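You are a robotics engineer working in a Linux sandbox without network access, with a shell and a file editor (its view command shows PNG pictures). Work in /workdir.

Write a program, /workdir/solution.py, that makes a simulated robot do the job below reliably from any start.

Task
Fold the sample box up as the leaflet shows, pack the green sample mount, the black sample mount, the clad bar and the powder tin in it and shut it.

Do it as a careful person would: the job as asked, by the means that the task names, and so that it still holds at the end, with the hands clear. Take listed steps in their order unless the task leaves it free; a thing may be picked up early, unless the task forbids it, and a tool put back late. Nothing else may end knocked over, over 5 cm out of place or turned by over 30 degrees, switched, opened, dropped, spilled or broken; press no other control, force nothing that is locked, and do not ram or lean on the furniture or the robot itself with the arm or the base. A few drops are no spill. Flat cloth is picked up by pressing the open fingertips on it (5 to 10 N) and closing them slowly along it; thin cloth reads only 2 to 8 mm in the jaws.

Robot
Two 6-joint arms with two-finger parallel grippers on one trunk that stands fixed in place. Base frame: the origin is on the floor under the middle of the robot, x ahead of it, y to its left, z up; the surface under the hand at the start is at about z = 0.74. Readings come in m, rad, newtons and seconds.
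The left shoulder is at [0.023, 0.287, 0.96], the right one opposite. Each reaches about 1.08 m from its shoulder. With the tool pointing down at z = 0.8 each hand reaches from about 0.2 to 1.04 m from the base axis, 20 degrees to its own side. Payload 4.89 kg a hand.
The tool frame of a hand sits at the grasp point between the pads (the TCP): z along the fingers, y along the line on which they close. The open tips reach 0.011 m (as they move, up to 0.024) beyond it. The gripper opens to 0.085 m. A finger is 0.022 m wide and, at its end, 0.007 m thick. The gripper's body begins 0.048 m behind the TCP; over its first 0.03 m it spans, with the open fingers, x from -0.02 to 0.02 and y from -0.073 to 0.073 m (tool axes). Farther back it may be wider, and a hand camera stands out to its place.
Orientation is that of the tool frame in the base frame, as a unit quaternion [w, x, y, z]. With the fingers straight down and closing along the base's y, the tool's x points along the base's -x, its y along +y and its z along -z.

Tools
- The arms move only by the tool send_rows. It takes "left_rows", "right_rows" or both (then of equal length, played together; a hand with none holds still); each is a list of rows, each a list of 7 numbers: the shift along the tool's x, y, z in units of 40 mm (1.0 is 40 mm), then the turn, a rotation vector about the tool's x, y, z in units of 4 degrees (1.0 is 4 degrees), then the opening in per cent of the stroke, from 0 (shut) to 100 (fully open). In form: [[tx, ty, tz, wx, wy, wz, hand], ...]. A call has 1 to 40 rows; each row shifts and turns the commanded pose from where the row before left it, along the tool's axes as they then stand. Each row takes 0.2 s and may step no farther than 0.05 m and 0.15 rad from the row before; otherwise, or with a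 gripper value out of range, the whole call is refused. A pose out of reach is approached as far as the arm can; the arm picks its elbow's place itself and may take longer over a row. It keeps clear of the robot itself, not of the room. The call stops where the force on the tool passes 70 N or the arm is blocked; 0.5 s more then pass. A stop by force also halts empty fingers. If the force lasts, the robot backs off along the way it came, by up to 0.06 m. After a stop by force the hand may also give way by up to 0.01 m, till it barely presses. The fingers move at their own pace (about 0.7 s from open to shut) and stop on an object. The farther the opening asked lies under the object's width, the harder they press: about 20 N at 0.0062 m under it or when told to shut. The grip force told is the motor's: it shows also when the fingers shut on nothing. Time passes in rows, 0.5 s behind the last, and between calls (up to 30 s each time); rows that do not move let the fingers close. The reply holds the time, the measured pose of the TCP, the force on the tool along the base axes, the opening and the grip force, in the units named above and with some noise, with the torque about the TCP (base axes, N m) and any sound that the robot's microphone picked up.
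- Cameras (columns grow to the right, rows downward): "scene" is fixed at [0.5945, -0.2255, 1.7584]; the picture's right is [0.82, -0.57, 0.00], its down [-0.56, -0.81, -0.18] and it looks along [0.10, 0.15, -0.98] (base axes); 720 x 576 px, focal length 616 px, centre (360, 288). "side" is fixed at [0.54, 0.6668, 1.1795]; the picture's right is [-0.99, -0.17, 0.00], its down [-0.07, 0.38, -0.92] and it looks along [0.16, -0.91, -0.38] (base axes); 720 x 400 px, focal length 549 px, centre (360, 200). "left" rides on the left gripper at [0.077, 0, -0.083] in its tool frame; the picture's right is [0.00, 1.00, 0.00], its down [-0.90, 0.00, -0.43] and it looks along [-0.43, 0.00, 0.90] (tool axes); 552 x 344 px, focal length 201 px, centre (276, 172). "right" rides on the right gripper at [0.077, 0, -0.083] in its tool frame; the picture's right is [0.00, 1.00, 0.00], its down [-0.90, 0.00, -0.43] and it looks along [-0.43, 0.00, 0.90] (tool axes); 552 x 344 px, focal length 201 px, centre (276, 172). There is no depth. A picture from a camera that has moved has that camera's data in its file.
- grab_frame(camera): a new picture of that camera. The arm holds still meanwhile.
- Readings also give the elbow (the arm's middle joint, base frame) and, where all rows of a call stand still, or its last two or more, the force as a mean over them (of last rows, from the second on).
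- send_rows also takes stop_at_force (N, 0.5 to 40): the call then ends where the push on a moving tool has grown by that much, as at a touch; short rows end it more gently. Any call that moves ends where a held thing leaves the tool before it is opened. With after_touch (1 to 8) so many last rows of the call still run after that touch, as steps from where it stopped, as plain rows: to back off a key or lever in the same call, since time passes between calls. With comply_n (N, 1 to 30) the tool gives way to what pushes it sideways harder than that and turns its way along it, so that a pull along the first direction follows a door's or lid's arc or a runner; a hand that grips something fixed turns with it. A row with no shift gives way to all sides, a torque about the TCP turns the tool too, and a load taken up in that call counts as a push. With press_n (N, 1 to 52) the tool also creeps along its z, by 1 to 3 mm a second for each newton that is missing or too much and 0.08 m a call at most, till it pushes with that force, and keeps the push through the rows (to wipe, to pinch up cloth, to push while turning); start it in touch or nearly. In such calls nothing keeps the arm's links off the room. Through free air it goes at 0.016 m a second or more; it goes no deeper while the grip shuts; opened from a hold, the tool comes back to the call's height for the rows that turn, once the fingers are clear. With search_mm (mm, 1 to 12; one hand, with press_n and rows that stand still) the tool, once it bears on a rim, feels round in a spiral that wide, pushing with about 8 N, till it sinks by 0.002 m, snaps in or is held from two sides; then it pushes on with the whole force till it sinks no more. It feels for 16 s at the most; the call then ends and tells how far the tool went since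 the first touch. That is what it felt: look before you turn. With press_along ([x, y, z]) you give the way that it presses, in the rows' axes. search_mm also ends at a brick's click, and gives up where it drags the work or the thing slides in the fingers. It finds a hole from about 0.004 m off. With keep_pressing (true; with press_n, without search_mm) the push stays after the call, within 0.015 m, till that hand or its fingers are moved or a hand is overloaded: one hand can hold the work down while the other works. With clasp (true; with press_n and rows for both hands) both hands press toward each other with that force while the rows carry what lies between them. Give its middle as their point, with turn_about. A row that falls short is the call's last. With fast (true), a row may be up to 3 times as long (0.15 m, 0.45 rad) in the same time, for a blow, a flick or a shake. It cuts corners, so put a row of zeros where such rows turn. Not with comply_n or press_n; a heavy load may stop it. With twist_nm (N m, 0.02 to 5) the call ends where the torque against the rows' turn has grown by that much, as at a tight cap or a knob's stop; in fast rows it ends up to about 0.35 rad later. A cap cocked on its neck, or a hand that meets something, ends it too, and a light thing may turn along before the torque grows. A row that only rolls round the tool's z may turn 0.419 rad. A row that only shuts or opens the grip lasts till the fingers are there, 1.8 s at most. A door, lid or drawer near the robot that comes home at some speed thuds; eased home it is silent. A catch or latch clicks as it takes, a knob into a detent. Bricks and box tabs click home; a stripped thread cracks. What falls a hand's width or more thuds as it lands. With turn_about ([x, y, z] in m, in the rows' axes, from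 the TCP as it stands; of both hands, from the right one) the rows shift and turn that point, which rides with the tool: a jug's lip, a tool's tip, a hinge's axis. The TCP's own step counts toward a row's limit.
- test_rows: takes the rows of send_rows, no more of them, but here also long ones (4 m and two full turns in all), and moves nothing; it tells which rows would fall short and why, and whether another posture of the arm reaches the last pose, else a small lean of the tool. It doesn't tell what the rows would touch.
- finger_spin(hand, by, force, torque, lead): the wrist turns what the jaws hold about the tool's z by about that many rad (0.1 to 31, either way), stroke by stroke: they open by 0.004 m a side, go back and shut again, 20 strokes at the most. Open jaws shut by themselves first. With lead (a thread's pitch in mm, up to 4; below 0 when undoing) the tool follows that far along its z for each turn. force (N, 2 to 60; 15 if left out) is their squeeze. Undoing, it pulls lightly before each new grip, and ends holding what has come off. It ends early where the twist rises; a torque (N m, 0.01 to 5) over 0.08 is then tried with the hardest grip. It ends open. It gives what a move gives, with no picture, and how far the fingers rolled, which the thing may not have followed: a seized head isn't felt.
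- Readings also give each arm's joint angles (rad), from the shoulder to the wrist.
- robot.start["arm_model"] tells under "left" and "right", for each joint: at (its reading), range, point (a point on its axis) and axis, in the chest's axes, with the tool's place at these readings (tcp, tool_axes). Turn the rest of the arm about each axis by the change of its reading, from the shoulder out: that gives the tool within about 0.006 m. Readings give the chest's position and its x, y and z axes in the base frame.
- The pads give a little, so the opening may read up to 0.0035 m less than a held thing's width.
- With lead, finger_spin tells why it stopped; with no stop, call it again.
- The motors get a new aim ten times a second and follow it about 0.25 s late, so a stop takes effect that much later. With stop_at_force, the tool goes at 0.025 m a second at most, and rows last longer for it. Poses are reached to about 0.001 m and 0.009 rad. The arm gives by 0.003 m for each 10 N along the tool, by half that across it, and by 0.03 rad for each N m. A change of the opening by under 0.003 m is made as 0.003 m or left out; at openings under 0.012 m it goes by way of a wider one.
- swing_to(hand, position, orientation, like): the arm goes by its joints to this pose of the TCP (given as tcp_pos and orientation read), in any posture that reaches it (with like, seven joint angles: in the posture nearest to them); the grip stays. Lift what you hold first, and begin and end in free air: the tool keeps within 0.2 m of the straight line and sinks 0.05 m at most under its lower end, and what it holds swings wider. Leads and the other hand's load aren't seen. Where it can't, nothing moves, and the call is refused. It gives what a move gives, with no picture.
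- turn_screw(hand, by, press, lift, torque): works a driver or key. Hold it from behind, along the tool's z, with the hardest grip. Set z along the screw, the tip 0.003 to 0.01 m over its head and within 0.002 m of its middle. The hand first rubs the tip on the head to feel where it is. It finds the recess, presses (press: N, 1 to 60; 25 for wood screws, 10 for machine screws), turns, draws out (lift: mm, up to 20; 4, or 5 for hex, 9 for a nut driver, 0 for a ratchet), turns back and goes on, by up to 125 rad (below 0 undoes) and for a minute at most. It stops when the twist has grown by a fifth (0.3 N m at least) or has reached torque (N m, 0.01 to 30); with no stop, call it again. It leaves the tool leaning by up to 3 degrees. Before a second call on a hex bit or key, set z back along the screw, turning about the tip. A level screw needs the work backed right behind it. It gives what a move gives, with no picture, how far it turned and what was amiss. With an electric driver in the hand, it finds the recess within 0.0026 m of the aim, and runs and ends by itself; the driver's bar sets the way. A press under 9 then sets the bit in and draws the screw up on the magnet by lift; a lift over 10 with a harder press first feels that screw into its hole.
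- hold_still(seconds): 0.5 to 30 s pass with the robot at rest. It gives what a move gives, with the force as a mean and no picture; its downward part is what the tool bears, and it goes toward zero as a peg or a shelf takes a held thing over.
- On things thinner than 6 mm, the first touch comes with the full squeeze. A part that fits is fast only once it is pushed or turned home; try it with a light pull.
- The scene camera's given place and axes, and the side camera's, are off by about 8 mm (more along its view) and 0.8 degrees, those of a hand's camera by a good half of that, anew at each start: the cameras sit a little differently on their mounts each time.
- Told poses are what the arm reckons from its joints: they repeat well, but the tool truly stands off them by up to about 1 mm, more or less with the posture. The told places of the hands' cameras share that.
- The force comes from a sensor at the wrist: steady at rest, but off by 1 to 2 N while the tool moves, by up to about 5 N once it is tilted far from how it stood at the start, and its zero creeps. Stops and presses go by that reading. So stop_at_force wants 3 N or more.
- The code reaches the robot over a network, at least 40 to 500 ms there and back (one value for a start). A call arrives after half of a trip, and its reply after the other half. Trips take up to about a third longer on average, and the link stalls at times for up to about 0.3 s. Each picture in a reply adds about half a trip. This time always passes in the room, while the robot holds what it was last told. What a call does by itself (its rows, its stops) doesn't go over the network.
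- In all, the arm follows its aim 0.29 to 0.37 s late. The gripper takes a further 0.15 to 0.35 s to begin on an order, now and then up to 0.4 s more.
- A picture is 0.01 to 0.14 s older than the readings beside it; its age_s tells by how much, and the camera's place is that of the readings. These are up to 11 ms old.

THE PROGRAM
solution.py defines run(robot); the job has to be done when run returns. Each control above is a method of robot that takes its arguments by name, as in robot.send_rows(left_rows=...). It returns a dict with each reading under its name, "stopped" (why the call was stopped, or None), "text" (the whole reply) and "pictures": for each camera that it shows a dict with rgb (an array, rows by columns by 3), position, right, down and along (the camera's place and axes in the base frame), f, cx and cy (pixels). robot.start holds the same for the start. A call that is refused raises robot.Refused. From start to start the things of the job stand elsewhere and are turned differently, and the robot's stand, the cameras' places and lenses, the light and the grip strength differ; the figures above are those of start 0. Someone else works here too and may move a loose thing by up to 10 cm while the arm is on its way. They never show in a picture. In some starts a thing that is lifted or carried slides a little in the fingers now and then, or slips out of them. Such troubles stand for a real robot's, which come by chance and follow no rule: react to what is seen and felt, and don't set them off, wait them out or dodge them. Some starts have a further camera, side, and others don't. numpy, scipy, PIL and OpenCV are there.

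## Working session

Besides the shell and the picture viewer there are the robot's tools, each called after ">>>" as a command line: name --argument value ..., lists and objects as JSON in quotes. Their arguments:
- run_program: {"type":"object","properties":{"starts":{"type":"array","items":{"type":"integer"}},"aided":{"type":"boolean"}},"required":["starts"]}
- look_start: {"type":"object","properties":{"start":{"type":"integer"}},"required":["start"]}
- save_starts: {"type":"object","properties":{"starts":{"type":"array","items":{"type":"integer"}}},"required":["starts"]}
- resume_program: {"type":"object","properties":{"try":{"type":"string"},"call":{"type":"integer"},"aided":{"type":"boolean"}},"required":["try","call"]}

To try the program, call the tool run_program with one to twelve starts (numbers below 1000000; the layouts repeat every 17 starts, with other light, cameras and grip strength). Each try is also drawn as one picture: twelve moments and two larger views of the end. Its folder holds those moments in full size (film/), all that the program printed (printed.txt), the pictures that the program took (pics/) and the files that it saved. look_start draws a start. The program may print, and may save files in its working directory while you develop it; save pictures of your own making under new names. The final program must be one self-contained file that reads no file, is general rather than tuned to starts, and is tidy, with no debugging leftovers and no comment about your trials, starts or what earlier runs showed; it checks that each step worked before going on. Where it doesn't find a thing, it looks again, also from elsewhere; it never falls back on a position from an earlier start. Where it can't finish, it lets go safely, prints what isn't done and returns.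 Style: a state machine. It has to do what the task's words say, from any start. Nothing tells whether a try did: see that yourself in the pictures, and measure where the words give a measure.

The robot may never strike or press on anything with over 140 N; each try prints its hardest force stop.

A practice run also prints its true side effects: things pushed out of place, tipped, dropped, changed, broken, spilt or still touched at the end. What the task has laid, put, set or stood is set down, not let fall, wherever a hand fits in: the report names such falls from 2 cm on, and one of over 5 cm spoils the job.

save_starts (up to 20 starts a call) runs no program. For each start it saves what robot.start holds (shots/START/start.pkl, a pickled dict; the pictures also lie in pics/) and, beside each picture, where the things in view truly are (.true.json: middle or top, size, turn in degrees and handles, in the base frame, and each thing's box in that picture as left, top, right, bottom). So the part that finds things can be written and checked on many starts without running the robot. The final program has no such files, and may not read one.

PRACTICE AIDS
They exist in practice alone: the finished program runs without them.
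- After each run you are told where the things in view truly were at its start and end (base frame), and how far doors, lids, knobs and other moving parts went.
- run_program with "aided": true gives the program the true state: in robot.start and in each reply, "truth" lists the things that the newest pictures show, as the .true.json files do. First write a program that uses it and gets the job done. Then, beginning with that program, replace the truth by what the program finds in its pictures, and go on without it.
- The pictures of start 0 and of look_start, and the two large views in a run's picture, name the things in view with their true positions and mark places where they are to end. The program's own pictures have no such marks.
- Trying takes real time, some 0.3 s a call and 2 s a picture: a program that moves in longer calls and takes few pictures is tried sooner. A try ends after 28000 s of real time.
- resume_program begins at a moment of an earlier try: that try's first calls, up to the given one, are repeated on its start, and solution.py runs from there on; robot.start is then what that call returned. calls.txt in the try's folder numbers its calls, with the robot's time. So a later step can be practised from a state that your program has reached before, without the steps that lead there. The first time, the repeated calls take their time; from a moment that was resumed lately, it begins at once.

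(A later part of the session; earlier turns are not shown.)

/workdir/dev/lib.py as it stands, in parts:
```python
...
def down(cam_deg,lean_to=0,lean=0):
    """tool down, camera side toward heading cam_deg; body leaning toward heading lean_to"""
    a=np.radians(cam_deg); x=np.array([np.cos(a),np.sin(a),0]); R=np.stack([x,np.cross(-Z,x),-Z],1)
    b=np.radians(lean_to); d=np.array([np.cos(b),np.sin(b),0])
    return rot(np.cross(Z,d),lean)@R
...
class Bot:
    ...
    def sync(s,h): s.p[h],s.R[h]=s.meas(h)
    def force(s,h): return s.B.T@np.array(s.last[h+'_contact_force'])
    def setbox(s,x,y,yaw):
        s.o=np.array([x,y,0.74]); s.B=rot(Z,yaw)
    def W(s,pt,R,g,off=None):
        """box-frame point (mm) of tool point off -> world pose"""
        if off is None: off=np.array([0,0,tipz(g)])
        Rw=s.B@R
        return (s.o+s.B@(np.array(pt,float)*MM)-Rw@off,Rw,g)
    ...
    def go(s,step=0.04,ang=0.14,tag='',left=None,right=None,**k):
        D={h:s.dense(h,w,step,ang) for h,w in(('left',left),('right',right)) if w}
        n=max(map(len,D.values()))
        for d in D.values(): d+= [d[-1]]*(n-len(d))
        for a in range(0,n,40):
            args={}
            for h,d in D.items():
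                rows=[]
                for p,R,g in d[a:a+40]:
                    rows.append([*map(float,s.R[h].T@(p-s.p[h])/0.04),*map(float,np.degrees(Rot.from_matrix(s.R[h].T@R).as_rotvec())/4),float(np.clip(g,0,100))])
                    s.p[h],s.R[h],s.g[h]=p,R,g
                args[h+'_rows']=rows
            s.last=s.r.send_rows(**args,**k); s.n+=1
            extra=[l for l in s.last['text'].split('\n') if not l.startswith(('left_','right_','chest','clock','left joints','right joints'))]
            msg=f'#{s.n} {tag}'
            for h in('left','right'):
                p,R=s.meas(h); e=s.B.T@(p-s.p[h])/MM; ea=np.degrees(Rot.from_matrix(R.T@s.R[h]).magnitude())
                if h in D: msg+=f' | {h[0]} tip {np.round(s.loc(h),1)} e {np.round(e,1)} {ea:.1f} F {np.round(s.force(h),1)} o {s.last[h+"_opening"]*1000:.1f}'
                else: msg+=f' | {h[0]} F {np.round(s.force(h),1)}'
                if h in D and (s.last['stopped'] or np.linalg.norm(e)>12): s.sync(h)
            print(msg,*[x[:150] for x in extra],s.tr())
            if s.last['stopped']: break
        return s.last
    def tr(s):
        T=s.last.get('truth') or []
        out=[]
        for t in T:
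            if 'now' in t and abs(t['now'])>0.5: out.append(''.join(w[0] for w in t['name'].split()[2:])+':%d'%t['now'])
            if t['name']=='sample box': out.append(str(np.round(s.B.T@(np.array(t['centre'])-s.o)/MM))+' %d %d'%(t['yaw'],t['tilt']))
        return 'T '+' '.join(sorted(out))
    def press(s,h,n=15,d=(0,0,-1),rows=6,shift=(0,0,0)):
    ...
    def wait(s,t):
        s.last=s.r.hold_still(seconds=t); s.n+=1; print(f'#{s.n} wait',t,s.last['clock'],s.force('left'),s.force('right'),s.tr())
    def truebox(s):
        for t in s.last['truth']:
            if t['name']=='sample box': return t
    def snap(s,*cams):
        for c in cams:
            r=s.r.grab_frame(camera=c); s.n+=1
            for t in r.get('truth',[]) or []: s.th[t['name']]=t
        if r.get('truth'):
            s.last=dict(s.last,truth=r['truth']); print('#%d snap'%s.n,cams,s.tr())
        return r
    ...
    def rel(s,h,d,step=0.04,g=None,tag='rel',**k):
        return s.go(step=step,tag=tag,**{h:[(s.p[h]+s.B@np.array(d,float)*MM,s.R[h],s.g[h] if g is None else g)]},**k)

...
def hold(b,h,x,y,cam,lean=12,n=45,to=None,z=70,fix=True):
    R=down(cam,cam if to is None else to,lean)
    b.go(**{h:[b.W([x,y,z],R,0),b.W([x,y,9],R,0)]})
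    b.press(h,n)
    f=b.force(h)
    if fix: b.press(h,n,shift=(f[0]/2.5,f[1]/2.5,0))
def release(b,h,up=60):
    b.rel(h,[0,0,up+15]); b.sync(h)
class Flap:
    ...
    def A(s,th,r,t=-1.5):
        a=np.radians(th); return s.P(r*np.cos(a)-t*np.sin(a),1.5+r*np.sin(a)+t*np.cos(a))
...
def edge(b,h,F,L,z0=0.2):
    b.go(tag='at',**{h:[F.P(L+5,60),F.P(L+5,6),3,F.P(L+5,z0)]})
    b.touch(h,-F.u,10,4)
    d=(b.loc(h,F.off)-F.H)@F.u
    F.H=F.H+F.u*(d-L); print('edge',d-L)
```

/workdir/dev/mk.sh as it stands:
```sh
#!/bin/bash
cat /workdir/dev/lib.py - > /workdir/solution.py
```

>>> resume_program --try "015_start8" --call 59 --aided true

```text
start 8: the program ran to its end; ended at 227 s after 27 calls; force stops 0; side effects: lab box is still touched; picture: runs/016_start8/film.png
truly, at the start (base frame, m): sample box middle [0.57, -0.135, 0.741], turned -77.0 degrees; green sample mount middle [0.594, 0.137, 0.75], turned -100.0 degrees; sample box inside top [0.572, -0.135, 0.743], turned -77.0 degrees; black sample mount middle [0.541, 0.054, 0.75], turned -107.0 degrees; clad bar middle [0.534, -0.432, 0.749], turned -110.0 degrees; powder tin middle [0.74, -0.37, 0.752], turned -47.0 degrees; outer cone middle [0.63, 0.315, 0.876], turned -90.0 degrees; sample box right front ear middle [0.501, -0.265, 0.741], turned to 0.0 degrees (shut 90.0, open 0.0); union nut middle [0.63, 0.315, 0.839], turned -90.0 degrees; sample box inner wall middle [0.432, -0.167, 0.741], turned to 0.0 degrees (shut 90.0, open 0.0); sample box right side middle [0.596, -0.243, 0.741], turned to 0.0 degrees (shut 90.0, open 0.0); sample box wall top middle [0.454, -0.162, 0.741], turned to 0.0 degrees (shut 90.0, open 0.0); sample box front wall middle [0.476,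 -0.157, 0.741], turned to -0.0 degrees (shut 90.0, open 0.0); sample box left side middle [0.545, -0.027, 0.741], turned to 0.0 degrees (shut 90.0, open 0.0); sample box left back ear middle [0.638, -0.005, 0.741], turned to 0.0 degrees (shut 90.0, open 0.0); scrap tray middle [0.71, 0.16, 0.752], turned -90.0 degrees
truly, at the end (base frame, m): sample box middle [0.578, -0.138, 0.741], turned -77.0 degrees; green sample mount middle [0.594, 0.137, 0.75], turned -100.0 degrees; sample box inside top [0.58, -0.137, 0.743], turned -77.0 degrees; black sample mount middle [0.541, 0.054, 0.75], turned -107.0 degrees; clad bar middle [0.534, -0.432, 0.749], turned -110.0 degrees; powder tin middle [0.74, -0.37, 0.752], turned -47.0 degrees; sample box left back ear middle [0.632, -0.054, 0.761], turned to 92.9 degrees (shut 90.0, open 0.0); sample box left side middle [0.557, -0.048, 0.761], turned to 89.3 degrees (shut 90.0, open 0.0); sample box back wall middle [0.672, -0.116, 0.741], turned to 0.4 degrees (shut 90.0, open 0.0); sample box wall top middle [0.462, -0.165, 0.742], turned to 3.6 degrees (shut 90.0, open 0.0); sample box front wall middle [0.484, -0.16, 0.742], turned to -0.0 degrees (shut 90.0, open 0.0); sample box left front ear middle [0.491, -0.089, 0.761], turned to 90.0 degrees (shut 90.0, open 0.0); sample box inner wall middle [0.44, -0.17, 0.743], turned to -0.5 degrees (shut 90.0, open 0.0); sample box right front ear middle [0.522, -0.22, 0.761], turned to 90.5 degrees (shut 90.0, open 0.0); sample box right back ear middle [0.664, -0.189, 0.761], turned to 91.6 degrees (shut 90.0, open 0.0); sample box right side middle [0.599, -0.227, 0.761], turned to 89.4 degrees (shut 90.0, open 0.0)
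truly, parts that move: sample box right front ear turns from 90 (shut) to 0 (open) degrees: 0 at the start, 0 to 90.6 on the way, 90.5 at the end; sample box inner wall turns from 90 (shut) to 0 (open) degrees: 0 at the start, -0.5 to 13.9 on the way, -0.5 at the end; sample box right side turns from 90 (shut) to 0 (open) degrees: 0 at the start, 0 to 92.3 on the way, 89.4 at the end; sample box wall top turns from 90 (shut) to 0 (open) degrees: 0 at the start, 0 to 18.8 on the way, 3.6 at the end; sample box front wall turns from 90 (shut) to 0 (open) degrees: -0 at the start, -0 to 11.9 on the way, -0 at the end; sample box left side turns from 90 (shut) to 0 (open) degrees: 0 at the start, 0 to 92.3 on the way, 89.3 at the end; sample box left back ear turns from 90 (shut) to 0 (open) degrees: 0 at the start, 0 to 93 on the way, 92.9 at the end; sample box left front ear turns from 90 (shut) to 0 (open) degrees: 90.1 at the start, 90 to 90.1 on the way, 90 at the end
.3] 0.3 F [-0.1 -0.4  0.5] o 0.0 T [ 1. -0.  1.] -77 0 lbe:93 lfe:90 ls:89 rbe:91 rfe:90 rs:89 wt:3
#13 roll | l F [ 1.9 -0.2 51.2] | r tip [-88.6  -1.   64.3] e [ 0.3 -1.2 -0.7] 0.4 F [0.7 0.2 0.9] o 0.0 T [ 1. -0.  1.] -77 0 lbe:93 lfe:90 ls:89 rbe:91 rfe:90 rs:89 wt:3
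#14 roll | l F [ 2.  -0.1 51.1] | r tip [-76.9  -0.6  64.6] e [-0.1 -0.7 -0.4] 0.3 F [0.  0.6 0.9] o 0.0 T [ 1. -0.  1.] -77 0 lbe:93 lfe:90 ls:89 rbe:91 rfe:90 rs:89 wt:3
#15 roll | l F [ 1.9  0.1 51. ] | r tip [-64.7  -0.9  62.8] e [ 0.1 -1.  -0.2] 0.3 F [-0.7 -0.9  0.8] o 0.0 T [ 1. -0.  1.] -77 0 lbe:93 lfe:90 ls:89 rbe:91 rfe:90 rs:89 wt:3
#16 roll | l F [ 2.2 -0.3 50.7] | r tip [-52.7  -0.6  58.5] e [ 0.1 -0.8 -0.5] 0.4 F [-1.   0.3  0.5] o 0.0 T [ 1. -0.  1.] -77 0 lbe:93 lfe:90 ls:89 rbe:91 rfe:90 rs:89 wt:3
#17 roll | l F [ 2.  -0.1 50.9] | r tip [-43.2  -0.5  52.8] e [-0.4 -0.7 -0.2] 0.4 F [0.4 0.5 0.8] o 0.0 T [ 1. -0.  1.] -77 0 lbe:93 lfe:90 ls:89 rbe:91 rfe:90 rs:89 wt:3
#18 roll | l F [ 1.9  0.2 50.7] | r tip [-36.8  -0.4  45.7] e [ 0.  -0.5 -0.3] 0.3 F [ 0.5 -0.1  1.1] o 0.0 T [ 1. -0.  1.] -77 0 lbe:93 lfe:90 ls:89 rbe:91 rfe:90 rs:89 wt:3
#19 roll | l F [ 1.8 -0.1 51.3] | r tip [-34.2  -0.2  38.9] e [ 0.6 -0.3 -1.1] 0.3 F [ 0.1 -0.8  0.8] o 0.0 T [ 1. -0.  1.] -77 0 lbe:93 lfe:90 ls:89 rbe:91 rfe:90 rs:89 wt:3
#20 roll | l F [ 1.7  0.2 51.1] | r tip [-34.5  -0.2  33.4] e [ 0.3 -0.4 -0.6] 0.4 F [ 0.  -0.4  1.6] o 0.0 T [ 1. -0.  1.] -77 0 lbe:93 lfe:90 ls:89 rbe:91 rfe:90 rs:89 wt:3
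#21 roll | l F [ 1.5  0.3 51.2] | r tip [-34.2  -0.4  27.4] e [ 0.6 -0.5 -0.6] 0.3 F [-0.3 -1.3  1.2] o 0.0 T [ 1. -0.  1.] -77 0 lbe:93 lfe:90 ls:89 rbe:91 rfe:90 rs:89 wt:3
#22 roll | l F [ 1.8 -0.1 51.5] | r tip [-36.6  -0.4  21.7] e [ 0.2 -0.5 -0.3] 0.3 F [-0.1 -0.6  1.1] o 0.0 T [ 1. -0.  1.] -77 0 lbe:92 lfe:90 ls:89 rbe:91 rfe:90 rs:89 wt:3
#23 roll | l F [ 1.6  0.3 51.2] | r tip [-38.6  -0.4  16.5] e [ 0.2 -0.5 -0.5] 0.3 F [-0.1 -0.6  1.2] o 0.0 T [ 1. -0.  1.] -77 0 lbe:92 lfe:90 ls:89 rbe:91 rfe:90 rs:89 wt:3
#24 wait 5 222.8 [ 1.5005  0.2618 51.2   ] [-0.476  -0.7095  1.1   ] T [ 1. -0.  1.] -77 0 lbe:92 lfe:90 ls:89 rbe:91 rfe:90 rs:89 wt:3
#25 snap ('left',) T [ 1. -0.  1.] -77 0 lbe:92 lfe:90 ls:89 rbe:91 rfe:90 rs:89 wt:3
#26 up | l F [ 1.6  0.1 51.2] | r tip [-111.    -0.8   83.2] e [-0.2 -1.  -1.8] 0.3 F [ 0.1 -1.2  1.3] o 0.0 T [ 1. -0.  1.] -77 0 lbe:92 lfe:90 ls:89 rbe:91 rfe:90 rs:89 wt:3
#27 snap ('left',) T [ 1. -0.  1.] -77 0 lbe:92 lfe:90 ls:89 rbe:91 rfe:90 rs:89 wt:3
```

```bash
cd /workdir; sed -e 's/| l F [^|]*|//' -e 's/lbe:[0-9]* //' -e 's/rbe:[0-9]* //' runs/016_start8/printed.txt | cut -c1-190 | head -14
```

```text
#1 at  r tip [-174.3   -0.2   -0.4] e [ 1.2 -0.1 -0.6] 0.1 F [0.1 0.7 1.3] o 0.0 T [0. 0. 1.] -77 0 lfe:90 ls:89 rfe:90 rs:89
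#2 touch  r tip [-170.3    0.4    0.2] e [-4.8  0.5 -0. ] 0.3 F [-1.3 -1.1  1.2] o 0.0 stopped in row 4 (right hand): the force on the tool changed by as much as was asked; the commanded pos
edge -0.18466472621415164
#3 pre  r tip [-170.3   -0.3   -0.1] e [-5.5 -0.4 -0.3] 1.1 F [-15.7  -1.2   3. ] o 0.0 T [0. 0. 1.] -77 0 lfe:90 ls:89 rfe:90 rs:89
#4 pry  r tip [-164.6   -0.7   25.5] e [-4.2 -0.8 -1.1] 0.8 F [-13.1  -0.8   3. ] o 0.0 T [ 1. -0.  1.] -77 0 fw:7 iw:10 lfe:90 ls:89 rfe:90 rs:89 wt:11
#5 pry  r tip [-157.7   -0.9   37.4] e [-3.7 -1.  -1. ] 0.7 F [-9.1 -1.5  3.4] o 0.0 T [ 1. -0.  1.] -77 0 fw:11 iw:13 lfe:90 ls:89 rfe:90 rs:89 wt:18
#6 out  r tip [-176.1   -0.3    9.5] e [-0.8 -0.5 -0.5] 0.3 F [-0.2 -0.1  1.4] o 0.0 T [ 1. -0.  1.] -77 0 lfe:90 ls:89 rfe:90 rs:89 wt:3
#7 roll  r tip [-161.4   -0.4   13.8] e [-0.5 -0.6 -0.2] 0.4 F [-0.2 -0.7  0.6] o 0.0 T [ 1. -0.  1.] -77 0 lfe:90 ls:89 rfe:90 rs:89 wt:3
#8 roll  r tip [-156.1   -0.9   27.9] e [-0.3 -1.  -0.1] 0.3 F [-0.1 -0.2  0.5] o 0.0 T [ 1. -0.  1.] -77 0 lfe:90 ls:89 rfe:90 rs:89 wt:3
#9 roll  r tip [-146.2   -0.6   39.7] e [-0.4 -0.8 -0.3] 0.4 F [ 0.3 -0.3 -0.3] o 0.0 T [ 1. -0.  1.] -77 0 lfe:90 ls:89 rfe:90 rs:89 wt:3
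#10 roll  r tip [-131.2   -0.5   49.6] e [-0.4 -0.6 -0.4] 0.3 F [ 0.1 -0.   0.6] o 0.0 T [ 1. -0.  1.] -77 0 lfe:90 ls:89 rfe:90 rs:89 wt:3
#11 roll  r tip [-115.6   -0.8   57.5] e [ 0.2 -0.9 -0.5] 0.4 F [-0.9 -0.1  0.6] o 0.0 T [ 1. -0.  1.] -77 0 lfe:90 ls:89 rfe:90 rs:89 wt:3
#12 roll  r tip [-100.7   -0.8   62.7] e [ 0.1 -1.  -0.3] 0.3 F [-0.1 -0.4  0.5] o 0.0 T [ 1. -0.  1.] -77 0 lfe:90 ls:89 rfe:90 rs:89 wt:3
#13 roll  r tip [-88.6  -1.   64.3] e [ 0.3 -1.2 -0.7] 0.4 F [0.7 0.2 0.9] o 0.0 T [ 1. -0.  1.] -77 0 lfe:90 ls:89 rfe:90 rs:89 wt:3
```

```bash
cd /workdir; sed -i "s/out.append(''.join(w\[0\] for w in t\['name'\].split()\[2:\])+':%d'%t\['now'\])/out.append(''.join(w[0] for w in t['name'].split()[2:])+':%d'%round(t['now']))/" dev/lib.py
python3 - <<'E'
s=open('/workdir/dev/lib.py').read()
s=s.replace("""        return 'T '+' '.join(sorted(out))""","""        out=set(out); new=sorted(out-getattr(s,'seen',set())); s.seen=out
        return 'T '+' '.join(new)""")
s=s.replace("""else: msg+=f' | {h[0]} F {np.round(s.force(h),1)}'""","""elif np.abs(s.force(h)).max()>3: msg+=f' | {h[0]} F {np.round(s.force(h)).astype(int)}'""")
s=s.replace("*[x[:150] for x in extra]","*[x[:60] for x in extra]")
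open('/workdir/dev/lib.py','w').write(s)
E
dev/mk.sh <<'E'
def run(robot):
    b=Bot(robot); b.setbox(0.577,-0.138,13.3)
    h='right'
    F=Flap(b,(-76.5,0),(-1,0))
    edge(b,h,F,83)
    b.go(tag='pre',right=[3,F.P(83-5,0.2)])
    b.go(tag='pry',right=[3]+[F.A(th,78,-1.3) for th in (5,10,15,20,25,30)])
    P=lambda x,z:F.P(-76.5-x,z)
    for x,z in [(-135,48),(-120,55),(-105,60),(-90,63),(-78,65),(-66,65),(-54,63),(-42,59),(-32,53),(-26,46),(-24,40),(-24,34),(-24,28),(-26,22),(-28,17)]:
        b.go(tag='roll',right=[5,P(x,z)])
    b.wait(5)
    b.snap('left')
    b.go(tag='up',right=[10,P(-24,45),P(-50,70),P(-100,85)])
    b.snap('left')
E
```

```text
(no output)
```

>>> resume_program --try "015_start8" --call 59 --aided true

```text
start 8: the program ran to its end; ended at 222 s after 23 calls; force stops 0; side effects: lab box is still touched; picture: runs/017_start8/film.png
truly, at the start (base frame, m): sample box middle [0.57, -0.135, 0.741], turned -77.0 degrees; green sample mount middle [0.594, 0.137, 0.75], turned -100.0 degrees; sample box inside top [0.572, -0.135, 0.743], turned -77.0 degrees; black sample mount middle [0.541, 0.054, 0.75], turned -107.0 degrees; clad bar middle [0.534, -0.432, 0.749], turned -110.0 degrees; powder tin middle [0.74, -0.37, 0.752], turned -47.0 degrees; outer cone middle [0.63, 0.315, 0.876], turned -90.0 degrees; sample box right front ear middle [0.501, -0.265, 0.741], turned to 0.0 degrees (shut 90.0, open 0.0); union nut middle [0.63, 0.315, 0.839], turned -90.0 degrees; sample box inner wall middle [0.432, -0.167, 0.741], turned to 0.0 degrees (shut 90.0, open 0.0); sample box right side middle [0.596, -0.243, 0.741], turned to 0.0 degrees (shut 90.0, open 0.0); sample box wall top middle [0.454, -0.162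, 0.741], turned to 0.0 degrees (shut 90.0, open 0.0); sample box front wall middle [0.476, -0.157, 0.741], turned to -0.0 degrees (shut 90.0, open 0.0); sample box left side middle [0.545, -0.027, 0.741], turned to 0.0 degrees (shut 90.0, open 0.0); sample box left back ear middle [0.638, -0.005, 0.741], turned to 0.0 degrees (shut 90.0, open 0.0); scrap tray middle [0.71, 0.16, 0.752], turned -90.0 degrees
truly, at the end (base frame, m): sample box middle [0.578, -0.138, 0.741], turned -77.0 degrees; green sample mount middle [0.594, 0.137, 0.75], turned -100.0 degrees; sample box inside top [0.58, -0.137, 0.743], turned -77.0 degrees; black sample mount middle [0.541, 0.054, 0.75], turned -107.0 degrees; clad bar middle [0.534, -0.432, 0.749], turned -110.0 degrees; powder tin middle [0.74, -0.37, 0.752], turned -47.0 degrees; sample box left back ear middle [0.632, -0.054, 0.761], turned to 92.9 degrees (shut 90.0, open 0.0); sample box left side middle [0.557, -0.048, 0.761], turned to 89.3 degrees (shut 90.0, open 0.0); sample box inner wall middle [0.455, -0.166, 0.779], turned to 0.2 degrees (shut 90.0, open 0.0); sample box back wall middle [0.672, -0.116, 0.741], turned to 0.4 degrees (shut 90.0, open 0.0); sample box wall top middle [0.466, -0.164, 0.759], turned to 37.8 degrees (shut 90.0, open 0.0); sample box front wall middle [0.486, -0.159, 0.749], turned to 22.0 degrees (shut 90.0, open 0.0); sample box left front ear middle [0.491, -0.089, 0.761], turned to 90.0 degrees (shut 90.0, open 0.0); sample box right front ear middle [0.522, -0.22, 0.761], turned to 90.5 degrees (shut 90.0, open 0.0); sample box right back ear middle [0.664, -0.189, 0.761], turned to 91.7 degrees (shut 90.0, open 0.0); sample box right side middle [0.599, -0.227, 0.761], turned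 to 89.4 degrees (shut 90.0, open 0.0)
truly, parts that move: sample box right front ear turns from 90 (shut) to 0 (open) degrees: 0 at the start, 0 to 90.5 on the way, 90.5 at the end; sample box inner wall turns from 90 (shut) to 0 (open) degrees: 0 at the start, 0 to 14.1 on the way, 0.2 at the end; sample box right side turns from 90 (shut) to 0 (open) degrees: 0 at the start, 0 to 89.4 on the way, 89.4 at the end; sample box wall top turns from 90 (shut) to 0 (open) degrees: 0 at the start, 0 to 71.6 on the way, 37.8 at the end; sample box front wall turns from 90 (shut) to 0 (open) degrees: -0 at the start, -0 to 46.2 on the way, 22 at the end; sample box left side turns from 90 (shut) to 0 (open) degrees: 0 at the start, 0 to 89.4 on the way, 89.3 at the end; sample box left back ear turns from 90 (shut) to 0 (open) degrees: 0 at the start, 0 to 93 on the way, 92.9 at the end; sample box back wall turns from 90 (shut) to 0 (open) degrees: 0.4 at the start, 0.4 to 0.4 on the way, 0.4 at the end
#1 at | l F [ 0  0 51] | r tip [-174.3   -0.2   -0.4] e [ 1.2 -0.1 -0.6] 0.1 F [0.1 0.7 1.3] o 0.0 T [0. 0. 1.] -77 0 lbe:93 lfe:90 ls:89 rbe:92 rfe:90 rs:89
#2 touch | l F [ 1  0 51] | r tip [-170.3    0.4    0.2] e [-4.8  0.5 -0. ] 0.3 F [-1.3 -1.1  1.2] o 0.0 stopped in row 4 (right hand): the force on the tool changed T 
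edge -0.18466472621415164
#3 pre | l F [ 1  0 51] | r tip [-170.3   -0.3   -0.1] e [-4.6 -0.4 -0.3] 0.8 F [-13.7  -0.3   3.1] o 0.0 T 
#4 pry | l F [ 2  0 51] | r tip [-158.9   -0.8   38.6] e [-3.2 -0.9 -0.8] 0.6 F [-8.1 -2.9  3. ] o 0.0 T [ 1. -0.  1.] -77 0 fw:16 iw:12 wt:13
#5 roll | l F [ 2  0 51] | r tip [-148.4   -0.8   48.6] e [-2.4 -0.9  0.6] 0.5 F [-6.2 -0.7  3.8] o 0.0 T fw:17 iw:14 wt:29
#6 roll | l F [ 2  0 51] | r tip [-132.3   -0.7   55.3] e [-1.3 -0.8  0.3] 0.4 F [-3.4 -0.8  1. ] o 0.0 T fw:18 wt:52
#7 roll | l F [ 2  0 51] | r tip [-117.1   -0.6   60.1] e [-1.2 -0.8  0.1] 0.4 F [-4.1 -0.4  1.1] o 0.0 T fw:24 iw:12 wt:64
#8 roll | l F [ 2  0 51] | r tip [-101.4   -1.    63.2] e [-0.5 -1.1  0.2] 0.4 F [-2.8 -0.4  1.5] o 0.0 T fw:35 iw:11 wt:71
#9 roll | l F [ 2  0 51] | r tip [-89.4  -0.9  65.6] e [-0.5 -1.   0.6] 0.3 F [-2.7 -1.4  0.9] o 0.0 T fw:46 iw:10 wt:72
#10 roll | l F [ 2  0 51] | r tip [-76.3  -0.7  64.9] e [ 0.5 -0.9 -0.1] 0.3 F [ 0.4 -0.6  0. ] o 0.0 T fw:22 wt:38
#11 roll | l F [ 2  0 51] | r tip [-64.9  -1.   63.5] e [-0.1 -1.1  0.5] 0.3 F [-0.6 -0.1  0.5] o 0.0 T 
#12 roll | l F [ 2  0 51] | r tip [-52.5  -0.7  59.4] e [ 0.3 -0.8  0.4] 0.4 F [-0.5 -0.1  0.4] o 0.0 T 
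#13 roll | l F [ 2  0 51] | r tip [-42.9  -0.7  53.2] e [-0.  -0.9  0.2] 0.4 F [ 0.2 -0.5  0.4] o 0.0 T 
#14 roll | l F [ 2  0 51] | r tip [-36.8  -1.   46.4] e [ 0.1 -1.2  0.4] 0.4 F [-0.8 -0.4  0.5] o 0.0 T 
#15 roll | l F [ 2  0 51] | r tip [-34.1  -1.1  40.2] e [ 0.7 -1.3  0.2] 0.3 F [-1.  -1.   0.8] o 0.0 T 
#16 roll | l F [ 2  0 51] | r tip [-34.1  -0.2  33.3] e [ 0.7 -0.4 -0.7] 0.3 F [-0.4 -0.1  0.7] o 0.0 T 
#17 roll | l F [ 2  0 51] | r tip [-34.   -0.3  27.5] e [ 0.8 -0.5 -0.5] 0.3 F [-0.  -0.1  0.4] o 0.0 T 
#18 roll | l F [ 2  0 51] | r tip [-36.3  -0.1  21.8] e [ 0.5 -0.2 -0.2] 0.3 F [ 0.8 -0.2  0.8] o 0.0 T 
#19 roll | l F [ 2  0 51] | r tip [-38.3  -0.5  17.4] e [ 0.5 -0.6  0.4] 0.3 F [ 0.3 -1.2  0.6] o 0.0 T 
#20 wait 5 217.7 [ 1.5518  0.0442 50.8   ] [ 0.1592 -1.0652  0.8   ] T 
#21 snap ('left',) T 
#22 up | l F [ 1  0 51] | r tip [-110.4   -1.3   84.1] e [ 0.4 -1.4 -0.9] 0.3 F [ 0.2 -1.   0.3] o 0.0 T 
#23 snap ('left',) T
```

```bash
cd /workdir; head -8 runs/017_start8/printed.txt
```

```text
#1 at | l F [ 0  0 51] | r tip [-174.3   -0.2   -0.4] e [ 1.2 -0.1 -0.6] 0.1 F [0.1 0.7 1.3] o 0.0 T [0. 0. 1.] -77 0 lbe:93 lfe:90 ls:89 rbe:92 rfe:90 rs:89
#2 touch | l F [ 1  0 51] | r tip [-170.3    0.4    0.2] e [-4.8  0.5 -0. ] 0.3 F [-1.3 -1.1  1.2] o 0.0 stopped in row 4 (right hand): the force on the tool changed T 
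edge -0.18466472621415164
#3 pre | l F [ 1  0 51] | r tip [-170.3   -0.3   -0.1] e [-4.6 -0.4 -0.3] 0.8 F [-13.7  -0.3   3.1] o 0.0 T 
#4 pry | l F [ 2  0 51] | r tip [-158.9   -0.8   38.6] e [-3.2 -0.9 -0.8] 0.6 F [-8.1 -2.9  3. ] o 0.0 T [ 1. -0.  1.] -77 0 fw:16 iw:12 wt:13
#5 roll | l F [ 2  0 51] | r tip [-148.4   -0.8   48.6] e [-2.4 -0.9  0.6] 0.5 F [-6.2 -0.7  3.8] o 0.0 T fw:17 iw:14 wt:29
#6 roll | l F [ 2  0 51] | r tip [-132.3   -0.7   55.3] e [-1.3 -0.8  0.3] 0.4 F [-3.4 -0.8  1. ] o 0.0 T fw:18 wt:52
#7 roll | l F [ 2  0 51] | r tip [-117.1   -0.6   60.1] e [-1.2 -0.8  0.1] 0.4 F [-4.1 -0.4  1.1] o 0.0 T fw:24 iw:12 wt:64
```

```bash
cd /workdir; dev/mk.sh <<'E'
def run(robot):
    b=Bot(robot); b.setbox(0.577,-0.138,13.3)
    release(b,'left',10)
    R=down(90,90,12)
    b.go(left=[b.W([35,30,8],R,0)])
    al=[float(v) for v in b.R['left'].T@-Z]
    b.go(tag='drag',press_n=8,press_along=al,left=[b.W([35,30,8],R,0)]*5+[6,b.W([-10,30,8],R,0)])
    b.sync('left'); b.rel('left',[0,0,20]); b.sync('left')
    b.snap('scene'); t=b.truebox(); print(t)
    b.setbox(t['centre'][0],t['centre'][1],t['yaw']+90)
    hold(b,'left',35,45,90,n=50,z=20)
    h='right'
    F=Flap(b,(-76.5,0),(-1,0))
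    b.go(right=[F.P(95,80)])
    edge(b,h,F,83,-6)
    Q=lambda th,r,ov:F.P(r*np.cos(np.radians(th)),r*np.sin(np.radians(th))-ov)
    b.go(tag='pre',right=[3,Q(0,79,6)])
    for th,r,ov in [(10,79,6),(20,79,6),(30,79,6),(40,79,6),(50,79,6),(60,79,7),(70,79,8),(80,79,9),(90,79,10),(100,79,11)]:
        b.go(tag='arc%d'%th,right=[3.5,Q(th,r,ov)])
    P=lambda x,z:F.P(-76.5-x,z)
    for x,z in [(-52,65),(-42,59),(-34,53),(-30,46),(-28,40),(-28,34),(-28,28),(-30,22),(-32,17)]:
        b.go(tag='roll',right=[5,P(x,z)])
    b.wait(5)
    b.snap('left')
    b.go(tag='up',right=[10,P(-24,45),P(-50,70),P(-100,85)])
    b.snap('left')
E
```

```text
(no output)
```

>>> resume_program --try "015_start8" --call 59 --aided true

```text
start 8: the program ran to its end; ended at 238 s after 35 calls; force stops 0; side effects: lab box is still touched; picture: runs/018_start8/film.png
truly, at the start (base frame, m): sample box middle [0.57, -0.135, 0.741], turned -77.0 degrees; green sample mount middle [0.594, 0.137, 0.75], turned -100.0 degrees; sample box inside top [0.572, -0.135, 0.743], turned -77.0 degrees; black sample mount middle [0.541, 0.054, 0.75], turned -107.0 degrees; clad bar middle [0.534, -0.432, 0.749], turned -110.0 degrees; powder tin middle [0.74, -0.37, 0.752], turned -47.0 degrees; outer cone middle [0.63, 0.315, 0.876], turned -90.0 degrees; sample box right front ear middle [0.501, -0.265, 0.741], turned to 0.0 degrees (shut 90.0, open 0.0); union nut middle [0.63, 0.315, 0.839], turned -90.0 degrees; sample box inner wall middle [0.432, -0.167, 0.741], turned to 0.0 degrees (shut 90.0, open 0.0); sample box right side middle [0.596, -0.243, 0.741], turned to 0.0 degrees (shut 90.0, open 0.0); sample box wall top middle [0.454, -0.162, 0.741], turned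 to 0.0 degrees (shut 90.0, open 0.0); sample box front wall middle [0.476, -0.157, 0.741], turned to -0.0 degrees (shut 90.0, open 0.0); sample box left side middle [0.545, -0.027, 0.741], turned to 0.0 degrees (shut 90.0, open 0.0); sample box left back ear middle [0.638, -0.005, 0.741], turned to 0.0 degrees (shut 90.0, open 0.0); scrap tray middle [0.71, 0.16, 0.752], turned -90.0 degrees
truly, at the end (base frame, m): sample box middle [0.547, -0.146, 0.741], turned -76.0 degrees; green sample mount middle [0.594, 0.137, 0.75], turned -100.0 degrees; sample box inside top [0.549, -0.146, 0.743], turned -76.0 degrees; black sample mount middle [0.541, 0.054, 0.75], turned -107.0 degrees; clad bar middle [0.534, -0.432, 0.749], turned -110.0 degrees; powder tin middle [0.74, -0.37, 0.752], turned -47.0 degrees; sample box left back ear middle [0.601, -0.062, 0.761], turned to 92.9 degrees (shut 90.0, open 0.0); sample box left side middle [0.525, -0.057, 0.761], turned to 89.4 degrees (shut 90.0, open 0.0); sample box inner wall middle [0.465, -0.167, 0.793], turned to 23.5 degrees (shut 90.0, open 0.0); sample box wall top middle [0.451, -0.17, 0.776], turned to 57.7 degrees (shut 90.0, open 0.0); sample box back wall middle [0.641, -0.123, 0.741], turned to 0.4 degrees (shut 90.0, open 0.0); sample box front wall middle [0.461, -0.168, 0.757], turned to 52.8 degrees (shut 90.0, open 0.0); sample box left front ear middle [0.46, -0.099, 0.761], turned to 89.2 degrees (shut 90.0, open 0.0); sample box right front ear middle [0.492, -0.23, 0.761], turned to 89.2 degrees (shut 90.0, open 0.0); sample box right back ear middle [0.634, -0.196, 0.761], turned to 91.5 degrees (shut 90.0, open 0.0); sample box right side middle [0.569, -0.235, 0.761], turned to 89.4 degrees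 (shut 90.0, open 0.0)
truly, parts that move: sample box right front ear turns from 90 (shut) to 0 (open) degrees: 0 at the start, 0 to 108.4 on the way, 89.2 at the end; sample box inner wall turns from 90 (shut) to 0 (open) degrees: 0 at the start, -0.1 to 44.5 on the way, 23.5 at the end; sample box right side turns from 90 (shut) to 0 (open) degrees: 0 at the start, 0 to 91.9 on the way, 89.4 at the end; sample box wall top turns from 90 (shut) to 0 (open) degrees: 0 at the start, -0.1 to 99.1 on the way, 57.7 at the end; sample box front wall turns from 90 (shut) to 0 (open) degrees: -0 at the start, -0 to 91.6 on the way, 52.8 at the end; sample box left side turns from 90 (shut) to 0 (open) degrees: 0 at the start, 0 to 92 on the way, 89.4 at the end; sample box left back ear turns from 90 (shut) to 0 (open) degrees: 0 at the start, 0 to 93 on the way, 92.9 at the end; sample box back wall turns from 90 (shut) to 0 (open) degrees: 0.4 at the start, 0 to 0.4 on the way, 0.4 at the end
| r tip [-164.8   -0.2   20.4] e [-2.8 -0.2 -0.6] 0.7 F [-9.2 -1.1  1.5] o 0.0 T fw:10 iw:9 wt:10
#15 arc30 | l F [ 1 -3 49] | r tip [-158.4   -0.3   33.4] e [-2.3 -0.3 -0.1] 0.5 F [-8.7  0.3  2.2] o 0.0 T fw:17 iw:12 wt:13
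#16 arc40 | l F [ 1 -3 49] | r tip [-149.9   -0.4   44.8] e [-1.8 -0.4  0. ] 0.5 F [-7.6 -0.4  3. ] o 0.0 T fw:25 iw:14 wt:15
#17 arc50 | l F [ 1 -2 49] | r tip [-139.9   -0.4   55. ] e [-1.5 -0.4  0.5] 0.4 F [-5.5 -0.5  2.7] o 0.0 T fw:34 iw:13 wt:19
#18 arc60 | l F [ 1 -2 49] | r tip [-127.4   -0.5   61.7] e [-0.4 -0.5  0.3] 0.4 F [-3.9  0.2  3. ] o 0.0 T fw:46 iw:11 wt:17
#19 arc70 | l F [ 1 -2 49] | r tip [-114.4   -0.3   65.7] e [ 0.1 -0.3 -0.6] 0.4 F [-2.7 -1.1  1.5] o 0.0 T fw:58 iw:9 wt:16
#20 arc80 | l F [ 1 -2 49] | r tip [-101.3   -0.1   67.9] e [-0.1 -0.2 -0.9] 0.4 F [-2.7 -0.6  1.2] o 0.0 T fw:71 iw:6 wt:13
#21 arc90 | l F [ 1 -2 49] | r tip [-87.5  -0.4  68.7] e [-0.1 -0.4 -0.3] 0.4 F [-2.5 -0.9  1.5] o 0.0 T fw:83 wt:12
#22 arc100 | l F [ 1 -2 49] | r tip [-75.5  -0.4  66.3] e [-1.6 -0.4 -0.5] 0.6 F [-5.8 -1.7  2.6] o 0.0 T fw:91 iw:9 lfe:94 rfe:94 wt:17
#23 roll | l F [ 1 -2 49] | r tip [-64.4  -0.4  64.4] e [-1.2 -0.4 -0.6] 0.5 F [-6.3 -0.7  2.6] o 0.0 T fw:92 iw:11 lfe:108 rfe:108 wt:33
#24 roll | l F [ 1 -2 49] | r tip [-53.9  -0.1  59.4] e [-0.9 -0.2  0.4] 0.3 F [-3.8  0.5  2.3] o 0.0 T wt:50
#25 roll | l F [ 1 -2 49] | r tip [-45.7  -0.4  52.8] e [-0.7 -0.5 -0.2] 0.3 F [-2.6 -0.3  2.8] o 0.0 T [1. 1. 1.] -76 0 wt:63
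#26 roll | l F [ 1 -2 50] | r tip [-41.8  -0.3  46.2] e [-0.8 -0.3  0.2] 0.3 F [-2.2  0.   4.1] o 0.0 T wt:73
#27 roll | l F [ 1 -2 49] | r tip [-39.   -0.4  41.2] e [ 0.1 -0.5  1.2] 0.3 F [-2.6 -0.1  5.7] o 0.0 T iw:10 lfe:106 rfe:106 wt:82
#28 roll | l F [ 2 -2 49] | r tip [-38.8  -0.4  39.5] e [ 0.3 -0.5  5.5] 0.3 F [-4.3 -1.7 16.4] o 0.0 T iw:13 wt:83
#29 roll | l F [ 2 -2 49] | r tip [-39.   -0.3  37.2] e [ 0.1 -0.3  9.2] 0.4 F [-5.8 -1.7 25.4] o 0.0 T iw:22 ls:90 rs:90 wt:81
#30 roll | l F [ 2 -2 49] | r tip [-39.6  -0.4  24.9] e [ 1.3 -0.4  2.9] 0.3 F [2.1 0.4 8.8] o 0.0 T fw:91 iw:32 lfe:94 ls:92 rfe:94 rs:92 wt:99
#31 roll | l F [ 1 -2 49] | r tip [-40.7  -0.2  19.5] e [ 2.2 -0.2  2.5] 0.4 F [3.5 0.5 6.5] o 0.0 T iw:43
#32 wait 5 232.9 [ 1.0197 -1.6971 49.5   ] [3.177  0.3416 5.9   ] T iw:44 lfe:91 rfe:91
#33 snap ('left',) T 
#34 up | l F [ 1 -1 50] | r tip [-110.3   -0.8   83.7] e [ 0.7 -0.8 -1.3] 0.4 F [ 0.8 -0.5  0.9] o 0.0 T fw:53 iw:24 lfe:89 ls:89 rfe:89 rs:89 wt:58
#35 snap ('left',) T
```

```bash
cd /workdir; head -9 runs/018_start8/printed.txt | cut -c1-260; tail -2 runs/018_start8/calls.txt; cat >> dev/lib.py <<'E'
def straddle(b,A,Bp,y=0,cam=-90):
    """inner tip corners: A outside, Bp inside, (x,z) in mm"""
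    A=np.array(A,float); Bp=np.array(Bp,float); d=Bp-A
    g=np.linalg.norm(d)/85.3*100; lean=np.degrees(np.arctan2(d[1],d[0])); m=(A+Bp)/2
    return b.W([m[0],y,m[1]],down(cam,180,lean),g)
E
dev/mk.sh <<'E'
def run(robot):
    b=Bot(robot); b.setbox(0.547,-0.146,14)
    S=lambda A,B:straddle(b,A,B)
    b.go(tag='to',right=[S((-125,80),(-70,112)),15,S((-112,28),(-57,60))])
    for A,B in [((-95,28),(-40,60)),((-79,28),(-26,60)),((-79,28),(-40,54)),((-79,28),(-40,42)),((-79,27),(-43,28)),((-79,20),(-48,20)),((-79,15),(-54,15)),((-78,12),(-60,12)),((-78,11),(-66,11)),((-74,11),(-72,11))]:
        b.go(tag='st',right=[4,S(A,B),S(A,B)])
    b.wait(2)
    b.snap('left')
    b.go(tag='open',right=[S((-88,11),(-58,11))]*3+[15,S((-88,70),(-58,70))])
    b.snap('left','right','scene')
E
```

```text
#1 rel | l tip [32.5 48.   5. ] e [ -2.5   2.8 -24.3] 1.4 F [ 1.8 -1.9  2.9] o 0.0 T [-1.  2.  1.] -77 0 lbe:93 lfe:90 ls:89 rbe:92 rfe:90 rs:89
#2  | l tip [33.8 30.8  6.4] e [-1.2  0.7 -1.6] 0.3 F [ 0.4  0.1 -0.7] o 0.0 T [-1.  0.  1.] -77 0
#3 drag | l tip [-8.3 30.   4.9] e [ 1.5  0.1 -3.1] 0.5 F [4.7 0.8 8.6] o 0.0 T [-31.  -2.   1.] -76 0
#4 rel | l tip [-10.2  30.3  20.2] e [-1.8  0.3 -4.7] 0.5 F [ 0.4 -0.3 -0.9] o 0.0 T [-32.  -2.   1.] -76 0
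#5 snap ('scene',) T 
{'name': 'sample box', 'centre': [0.546, -0.147, 0.741], 'size': [0.183, 0.153, 0.003], 'yaw': -76.0, 'tilt': 0, 'foot_top_z': [0.74, 0.743]}
#6  | l tip [34.6 45.   9. ] e [-0.4  0.1  0. ] 0.2 F [ 0.5 -0.2 -0.2] o 0.0 T [0. 0. 1.] -76 0
#7 press [34.8 44.9  4.3] [-9.1  9.8 49.3] []
#8 press [34.8 44.7  4.4] [-0.7 -3.3 49.7] []
93 237.0 s send_rows
94 237.3 s grab_frame
```

>>> resume_program --try "018_start8" --call 94 --aided true

```text
start 8: the program ran to its end; ended at 269 s after 17 calls; force stops 0; side effects: lab box is still touched; picture: runs/019_start8/film.png
truly, at the start (base frame, m): sample box middle [0.57, -0.135, 0.741], turned -77.0 degrees; green sample mount middle [0.594, 0.137, 0.75], turned -100.0 degrees; sample box inside top [0.572, -0.135, 0.743], turned -77.0 degrees; black sample mount middle [0.541, 0.054, 0.75], turned -107.0 degrees; clad bar middle [0.534, -0.432, 0.749], turned -110.0 degrees; powder tin middle [0.74, -0.37, 0.752], turned -47.0 degrees; outer cone middle [0.63, 0.315, 0.876], turned -90.0 degrees; sample box right front ear middle [0.501, -0.265, 0.741], turned to 0.0 degrees (shut 90.0, open 0.0); union nut middle [0.63, 0.315, 0.839], turned -90.0 degrees; sample box inner wall middle [0.432, -0.167, 0.741], turned to 0.0 degrees (shut 90.0, open 0.0); sample box right side middle [0.596, -0.243, 0.741], turned to 0.0 degrees (shut 90.0, open 0.0); sample box wall top middle [0.454, -0.162, 0.741], turned to 0.0 degrees (shut 90.0, open 0.0); sample box front wall middle [0.476, -0.157, 0.741], turned to -0.0 degrees (shut 90.0, open 0.0); sample box left side middle [0.545, -0.027, 0.741], turned to 0.0 degrees (shut 90.0, open 0.0); sample box left back ear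 middle [0.638, -0.005, 0.741], turned to 0.0 degrees (shut 90.0, open 0.0); scrap tray middle [0.71, 0.16, 0.752], turned -90.0 degrees
truly, at the end (base frame, m): sample box middle [0.547, -0.146, 0.741], turned -76.0 degrees; green sample mount middle [0.594, 0.137, 0.75], turned -100.0 degrees; sample box inside top [0.549, -0.146, 0.743], turned -76.0 degrees; black sample mount middle [0.541, 0.054, 0.75], turned -107.0 degrees; clad bar middle [0.534, -0.432, 0.749], turned -110.0 degrees; powder tin middle [0.74, -0.37, 0.752], turned -47.0 degrees; sample box left back ear middle [0.6, -0.061, 0.761], turned to 92.8 degrees (shut 90.0, open 0.0); sample box inner wall middle [0.468, -0.166, 0.79], turned to 34.7 degrees (shut 90.0, open 0.0); sample box left side middle [0.525, -0.057, 0.761], turned to 89.4 degrees (shut 90.0, open 0.0); sample box wall top middle [0.451, -0.17, 0.776], turned to 57.8 degrees (shut 90.0, open 0.0); sample box front wall middle [0.461, -0.168, 0.757], turned to 52.8 degrees (shut 90.0, open 0.0); sample box back wall middle [0.64, -0.123, 0.741], turned to 0.4 degrees (shut 90.0, open 0.0); sample box right front ear middle [0.492, -0.229, 0.761], turned to 88.8 degrees (shut 90.0, open 0.0); sample box left front ear middle [0.459, -0.098, 0.761], turned to 88.8 degrees (shut 90.0, open 0.0); sample box right back ear middle [0.634, -0.196, 0.761], turned to 91.5 degrees (shut 90.0, open 0.0); sample box right side middle [0.569, -0.235, 0.761], turned to 89.4 degrees (shut 90.0, open 0.0)
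truly, parts that move: sample box right front ear turns from 90 (shut) to 0 (open) degrees: 0 at the start, 0 to 108.4 on the way, 88.8 at the end; sample box inner wall turns from 90 (shut) to 0 (open) degrees: 0 at the start, -0.1 to 62.1 on the way, 34.7 at the end; sample box right side turns from 90 (shut) to 0 (open) degrees: 0 at the start, 0 to 91.9 on the way, 89.4 at the end; sample box wall top turns from 90 (shut) to 0 (open) degrees: 0 at the start, -0.1 to 99.1 on the way, 57.8 at the end; sample box front wall turns from 90 (shut) to 0 (open) degrees: -0 at the start, -0 to 91.6 on the way, 52.8 at the end; sample box left side turns from 90 (shut) to 0 (open) degrees: 0 at the start, 0 to 92 on the way, 89.4 at the end; sample box left back ear turns from 90 (shut) to 0 (open) degrees: 0 at the start, 0 to 93 on the way, 92.8 at the end; sample box back wall turns from 90 (shut) to 0 (open) degrees: 0.4 at the start, 0 to 0.4 on the way, 0.4 at the end
#1 to | l F [ 1 -1 50] | r tip [-84.4   0.3  44.1] e [0.  0.3 0.1] 0.2 F [-0.1 -0.7  1.2] o 64.0 T [0. 0. 1.] -76 0 fw:53 iw:24 lbe:93 lfe:89 ls:89 rbe:92 rfe:89 rs:89 wt:58
#2 st | l F [ 1 -1 49] | r tip [-67.1   0.1  44.2] e [0.4 0.  0.2] 0.1 F [-0.7 -0.8  0.2] o 64.5 T fw:58
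#3 st | l F [ 1 -1 50] | r tip [-53.   -0.2  44.3] e [-0.4 -0.2  0.3] 0.4 F [-2.9 -3.3  0.4] o 62.0 T fw:85
#4 st | l F [ 1 -1 49] | r tip [-59.9   0.1  41.1] e [-0.3 -0.   0.2] 0.3 F [-1.8 -0.4  1.9] o 47.3 T fw:84 lfe:90 rfe:90
#5 st | l F [ 1 -1 49] | r tip [-58.9   0.3  35.3] e [0.6 0.3 0.3] 0.1 F [-1.6 -1.1  1.8] o 41.5 T fw:88 iw:25 wt:70
#6 st | l F [ 1 -1 49] | r tip [-61.    0.1  27.9] e [0.  0.1 0.4] 0.1 F [-0.7 -1.6  2.8] o 35.5 T fw:89 iw:30 wt:86
#7 st | l F [ 1 -1 49] | r tip [-62.7   0.3  21.8] e [0.7 0.3 1.8] 0.2 F [0.  0.  5.2] o 30.7 T fw:91 iw:35 ls:90 rs:90 wt:94
#8 st | l F [ 1 -1 50] | r tip [-65.4   0.5  17.7] e [1.  0.6 2.7] 0.4 F [-2.2 -1.7  3.3] o 25.5 stopped in row 3 (right hand): the held thing left the tool; T fw:90 iw:44 wt:98
#9 st | l F [ 1 -1 49] | r tip [-68.3   0.6  16.4] e [0.7 0.5 4.4] 0.1 F [ 0.6  2.6 12.5] o 20.0 T iw:57
#10 st | l F [ 1 -1 49] | r tip [-69.4   0.6  16.1] e [2.1 0.5 5.1] 1.0 F [ 3.7 -0.6 12.8] o 19.2 T fw:88 iw:60 lfe:89 rfe:89 wt:97
#11 st | l F [ 1 -1 49] | r tip [-69.6   0.6  16.4] e [3.1 0.5 5.4] 0.9 F [ 6.4 -0.3 13. ] o 19.2 T 
#12 wait 2 263.6 [ 0.4373 -1.1396 49.6   ] [ 5.821  -0.2146 13.2   ] T iw:62 wt:96
#13 snap ('left',) T wt:95
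#14 open | l F [ 0 -1 50] | r tip [-73.3  -0.6  70. ] e [-0.2 -0.6 -0. ] 0.2 F [-0.3 -0.   1.2] o 29.5 T fw:53 iw:35 ls:89 rs:89 wt:58
#17 snap ('left', 'right', 'scene') T
```

```bash
cd /workdir; ls runs/019_start8/pics; tail -18 runs/019_start8/calls.txt | head -12; f=$(ls runs/019_start8/pics/*_left.png | head -1); python3 -c "
from PIL import Image
im=Image.open('$f'); im.crop((0,60,330,344)).resize((990,852),Image.LANCZOS).save('/tmp/m.png')"
```

```text
127_left.json
127_left.png
142_left.json
142_left.png
144_left.json
144_left.png
145_right.json
145_right.png
146_scene.json
146_scene.png
94 237.3 s grab_frame
95 241.7 s send_rows
96 243.8 s send_rows
97 245.8 s send_rows
98 247.6 s send_rows
99 250.0 s send_rows
100 251.8 s send_rows
101 253.4 s send_rows
102 255.5 s send_rows
103 257.8 s send_rows
104 259.4 s send_rows
105 260.8 s send_rows
```

View /tmp/m.png

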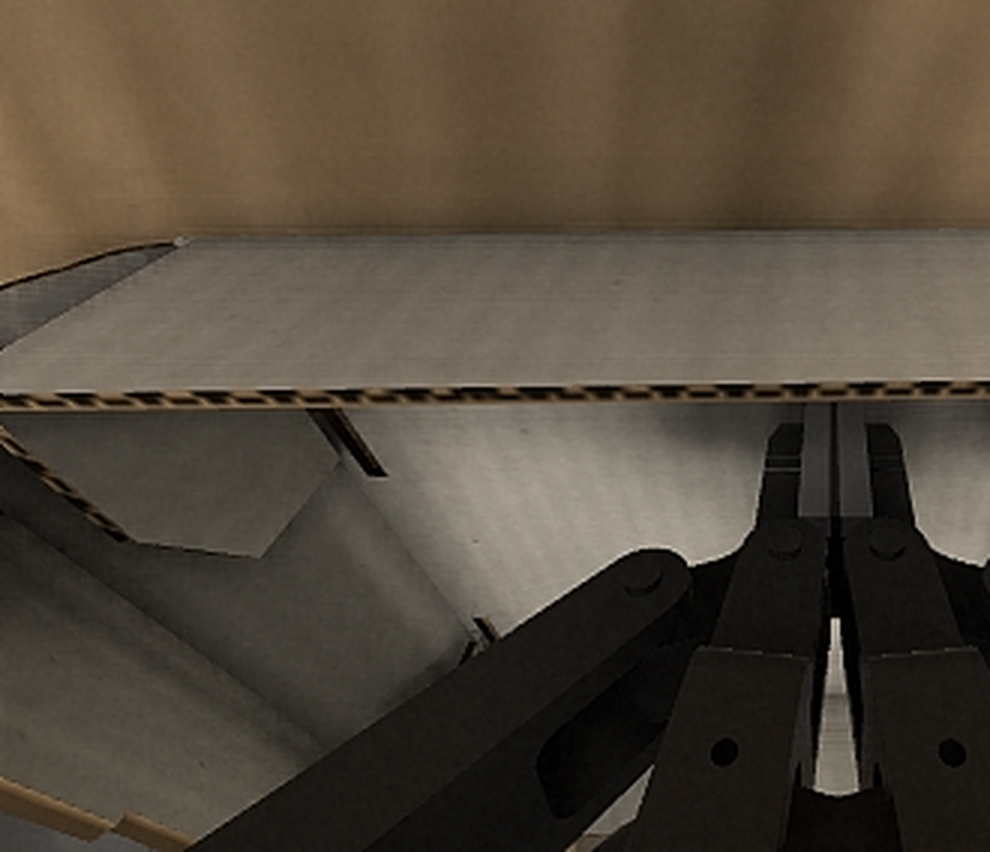

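```bash
cd /workdir; python3 -c "
from PIL import Image
im=Image.open('runs/019_start8/pics/142_left.png'); im.crop((0,100,330,344)).resize((825,610),Image.LANCZOS).save('/tmp/m.png')"
```

```text
(no output)
```

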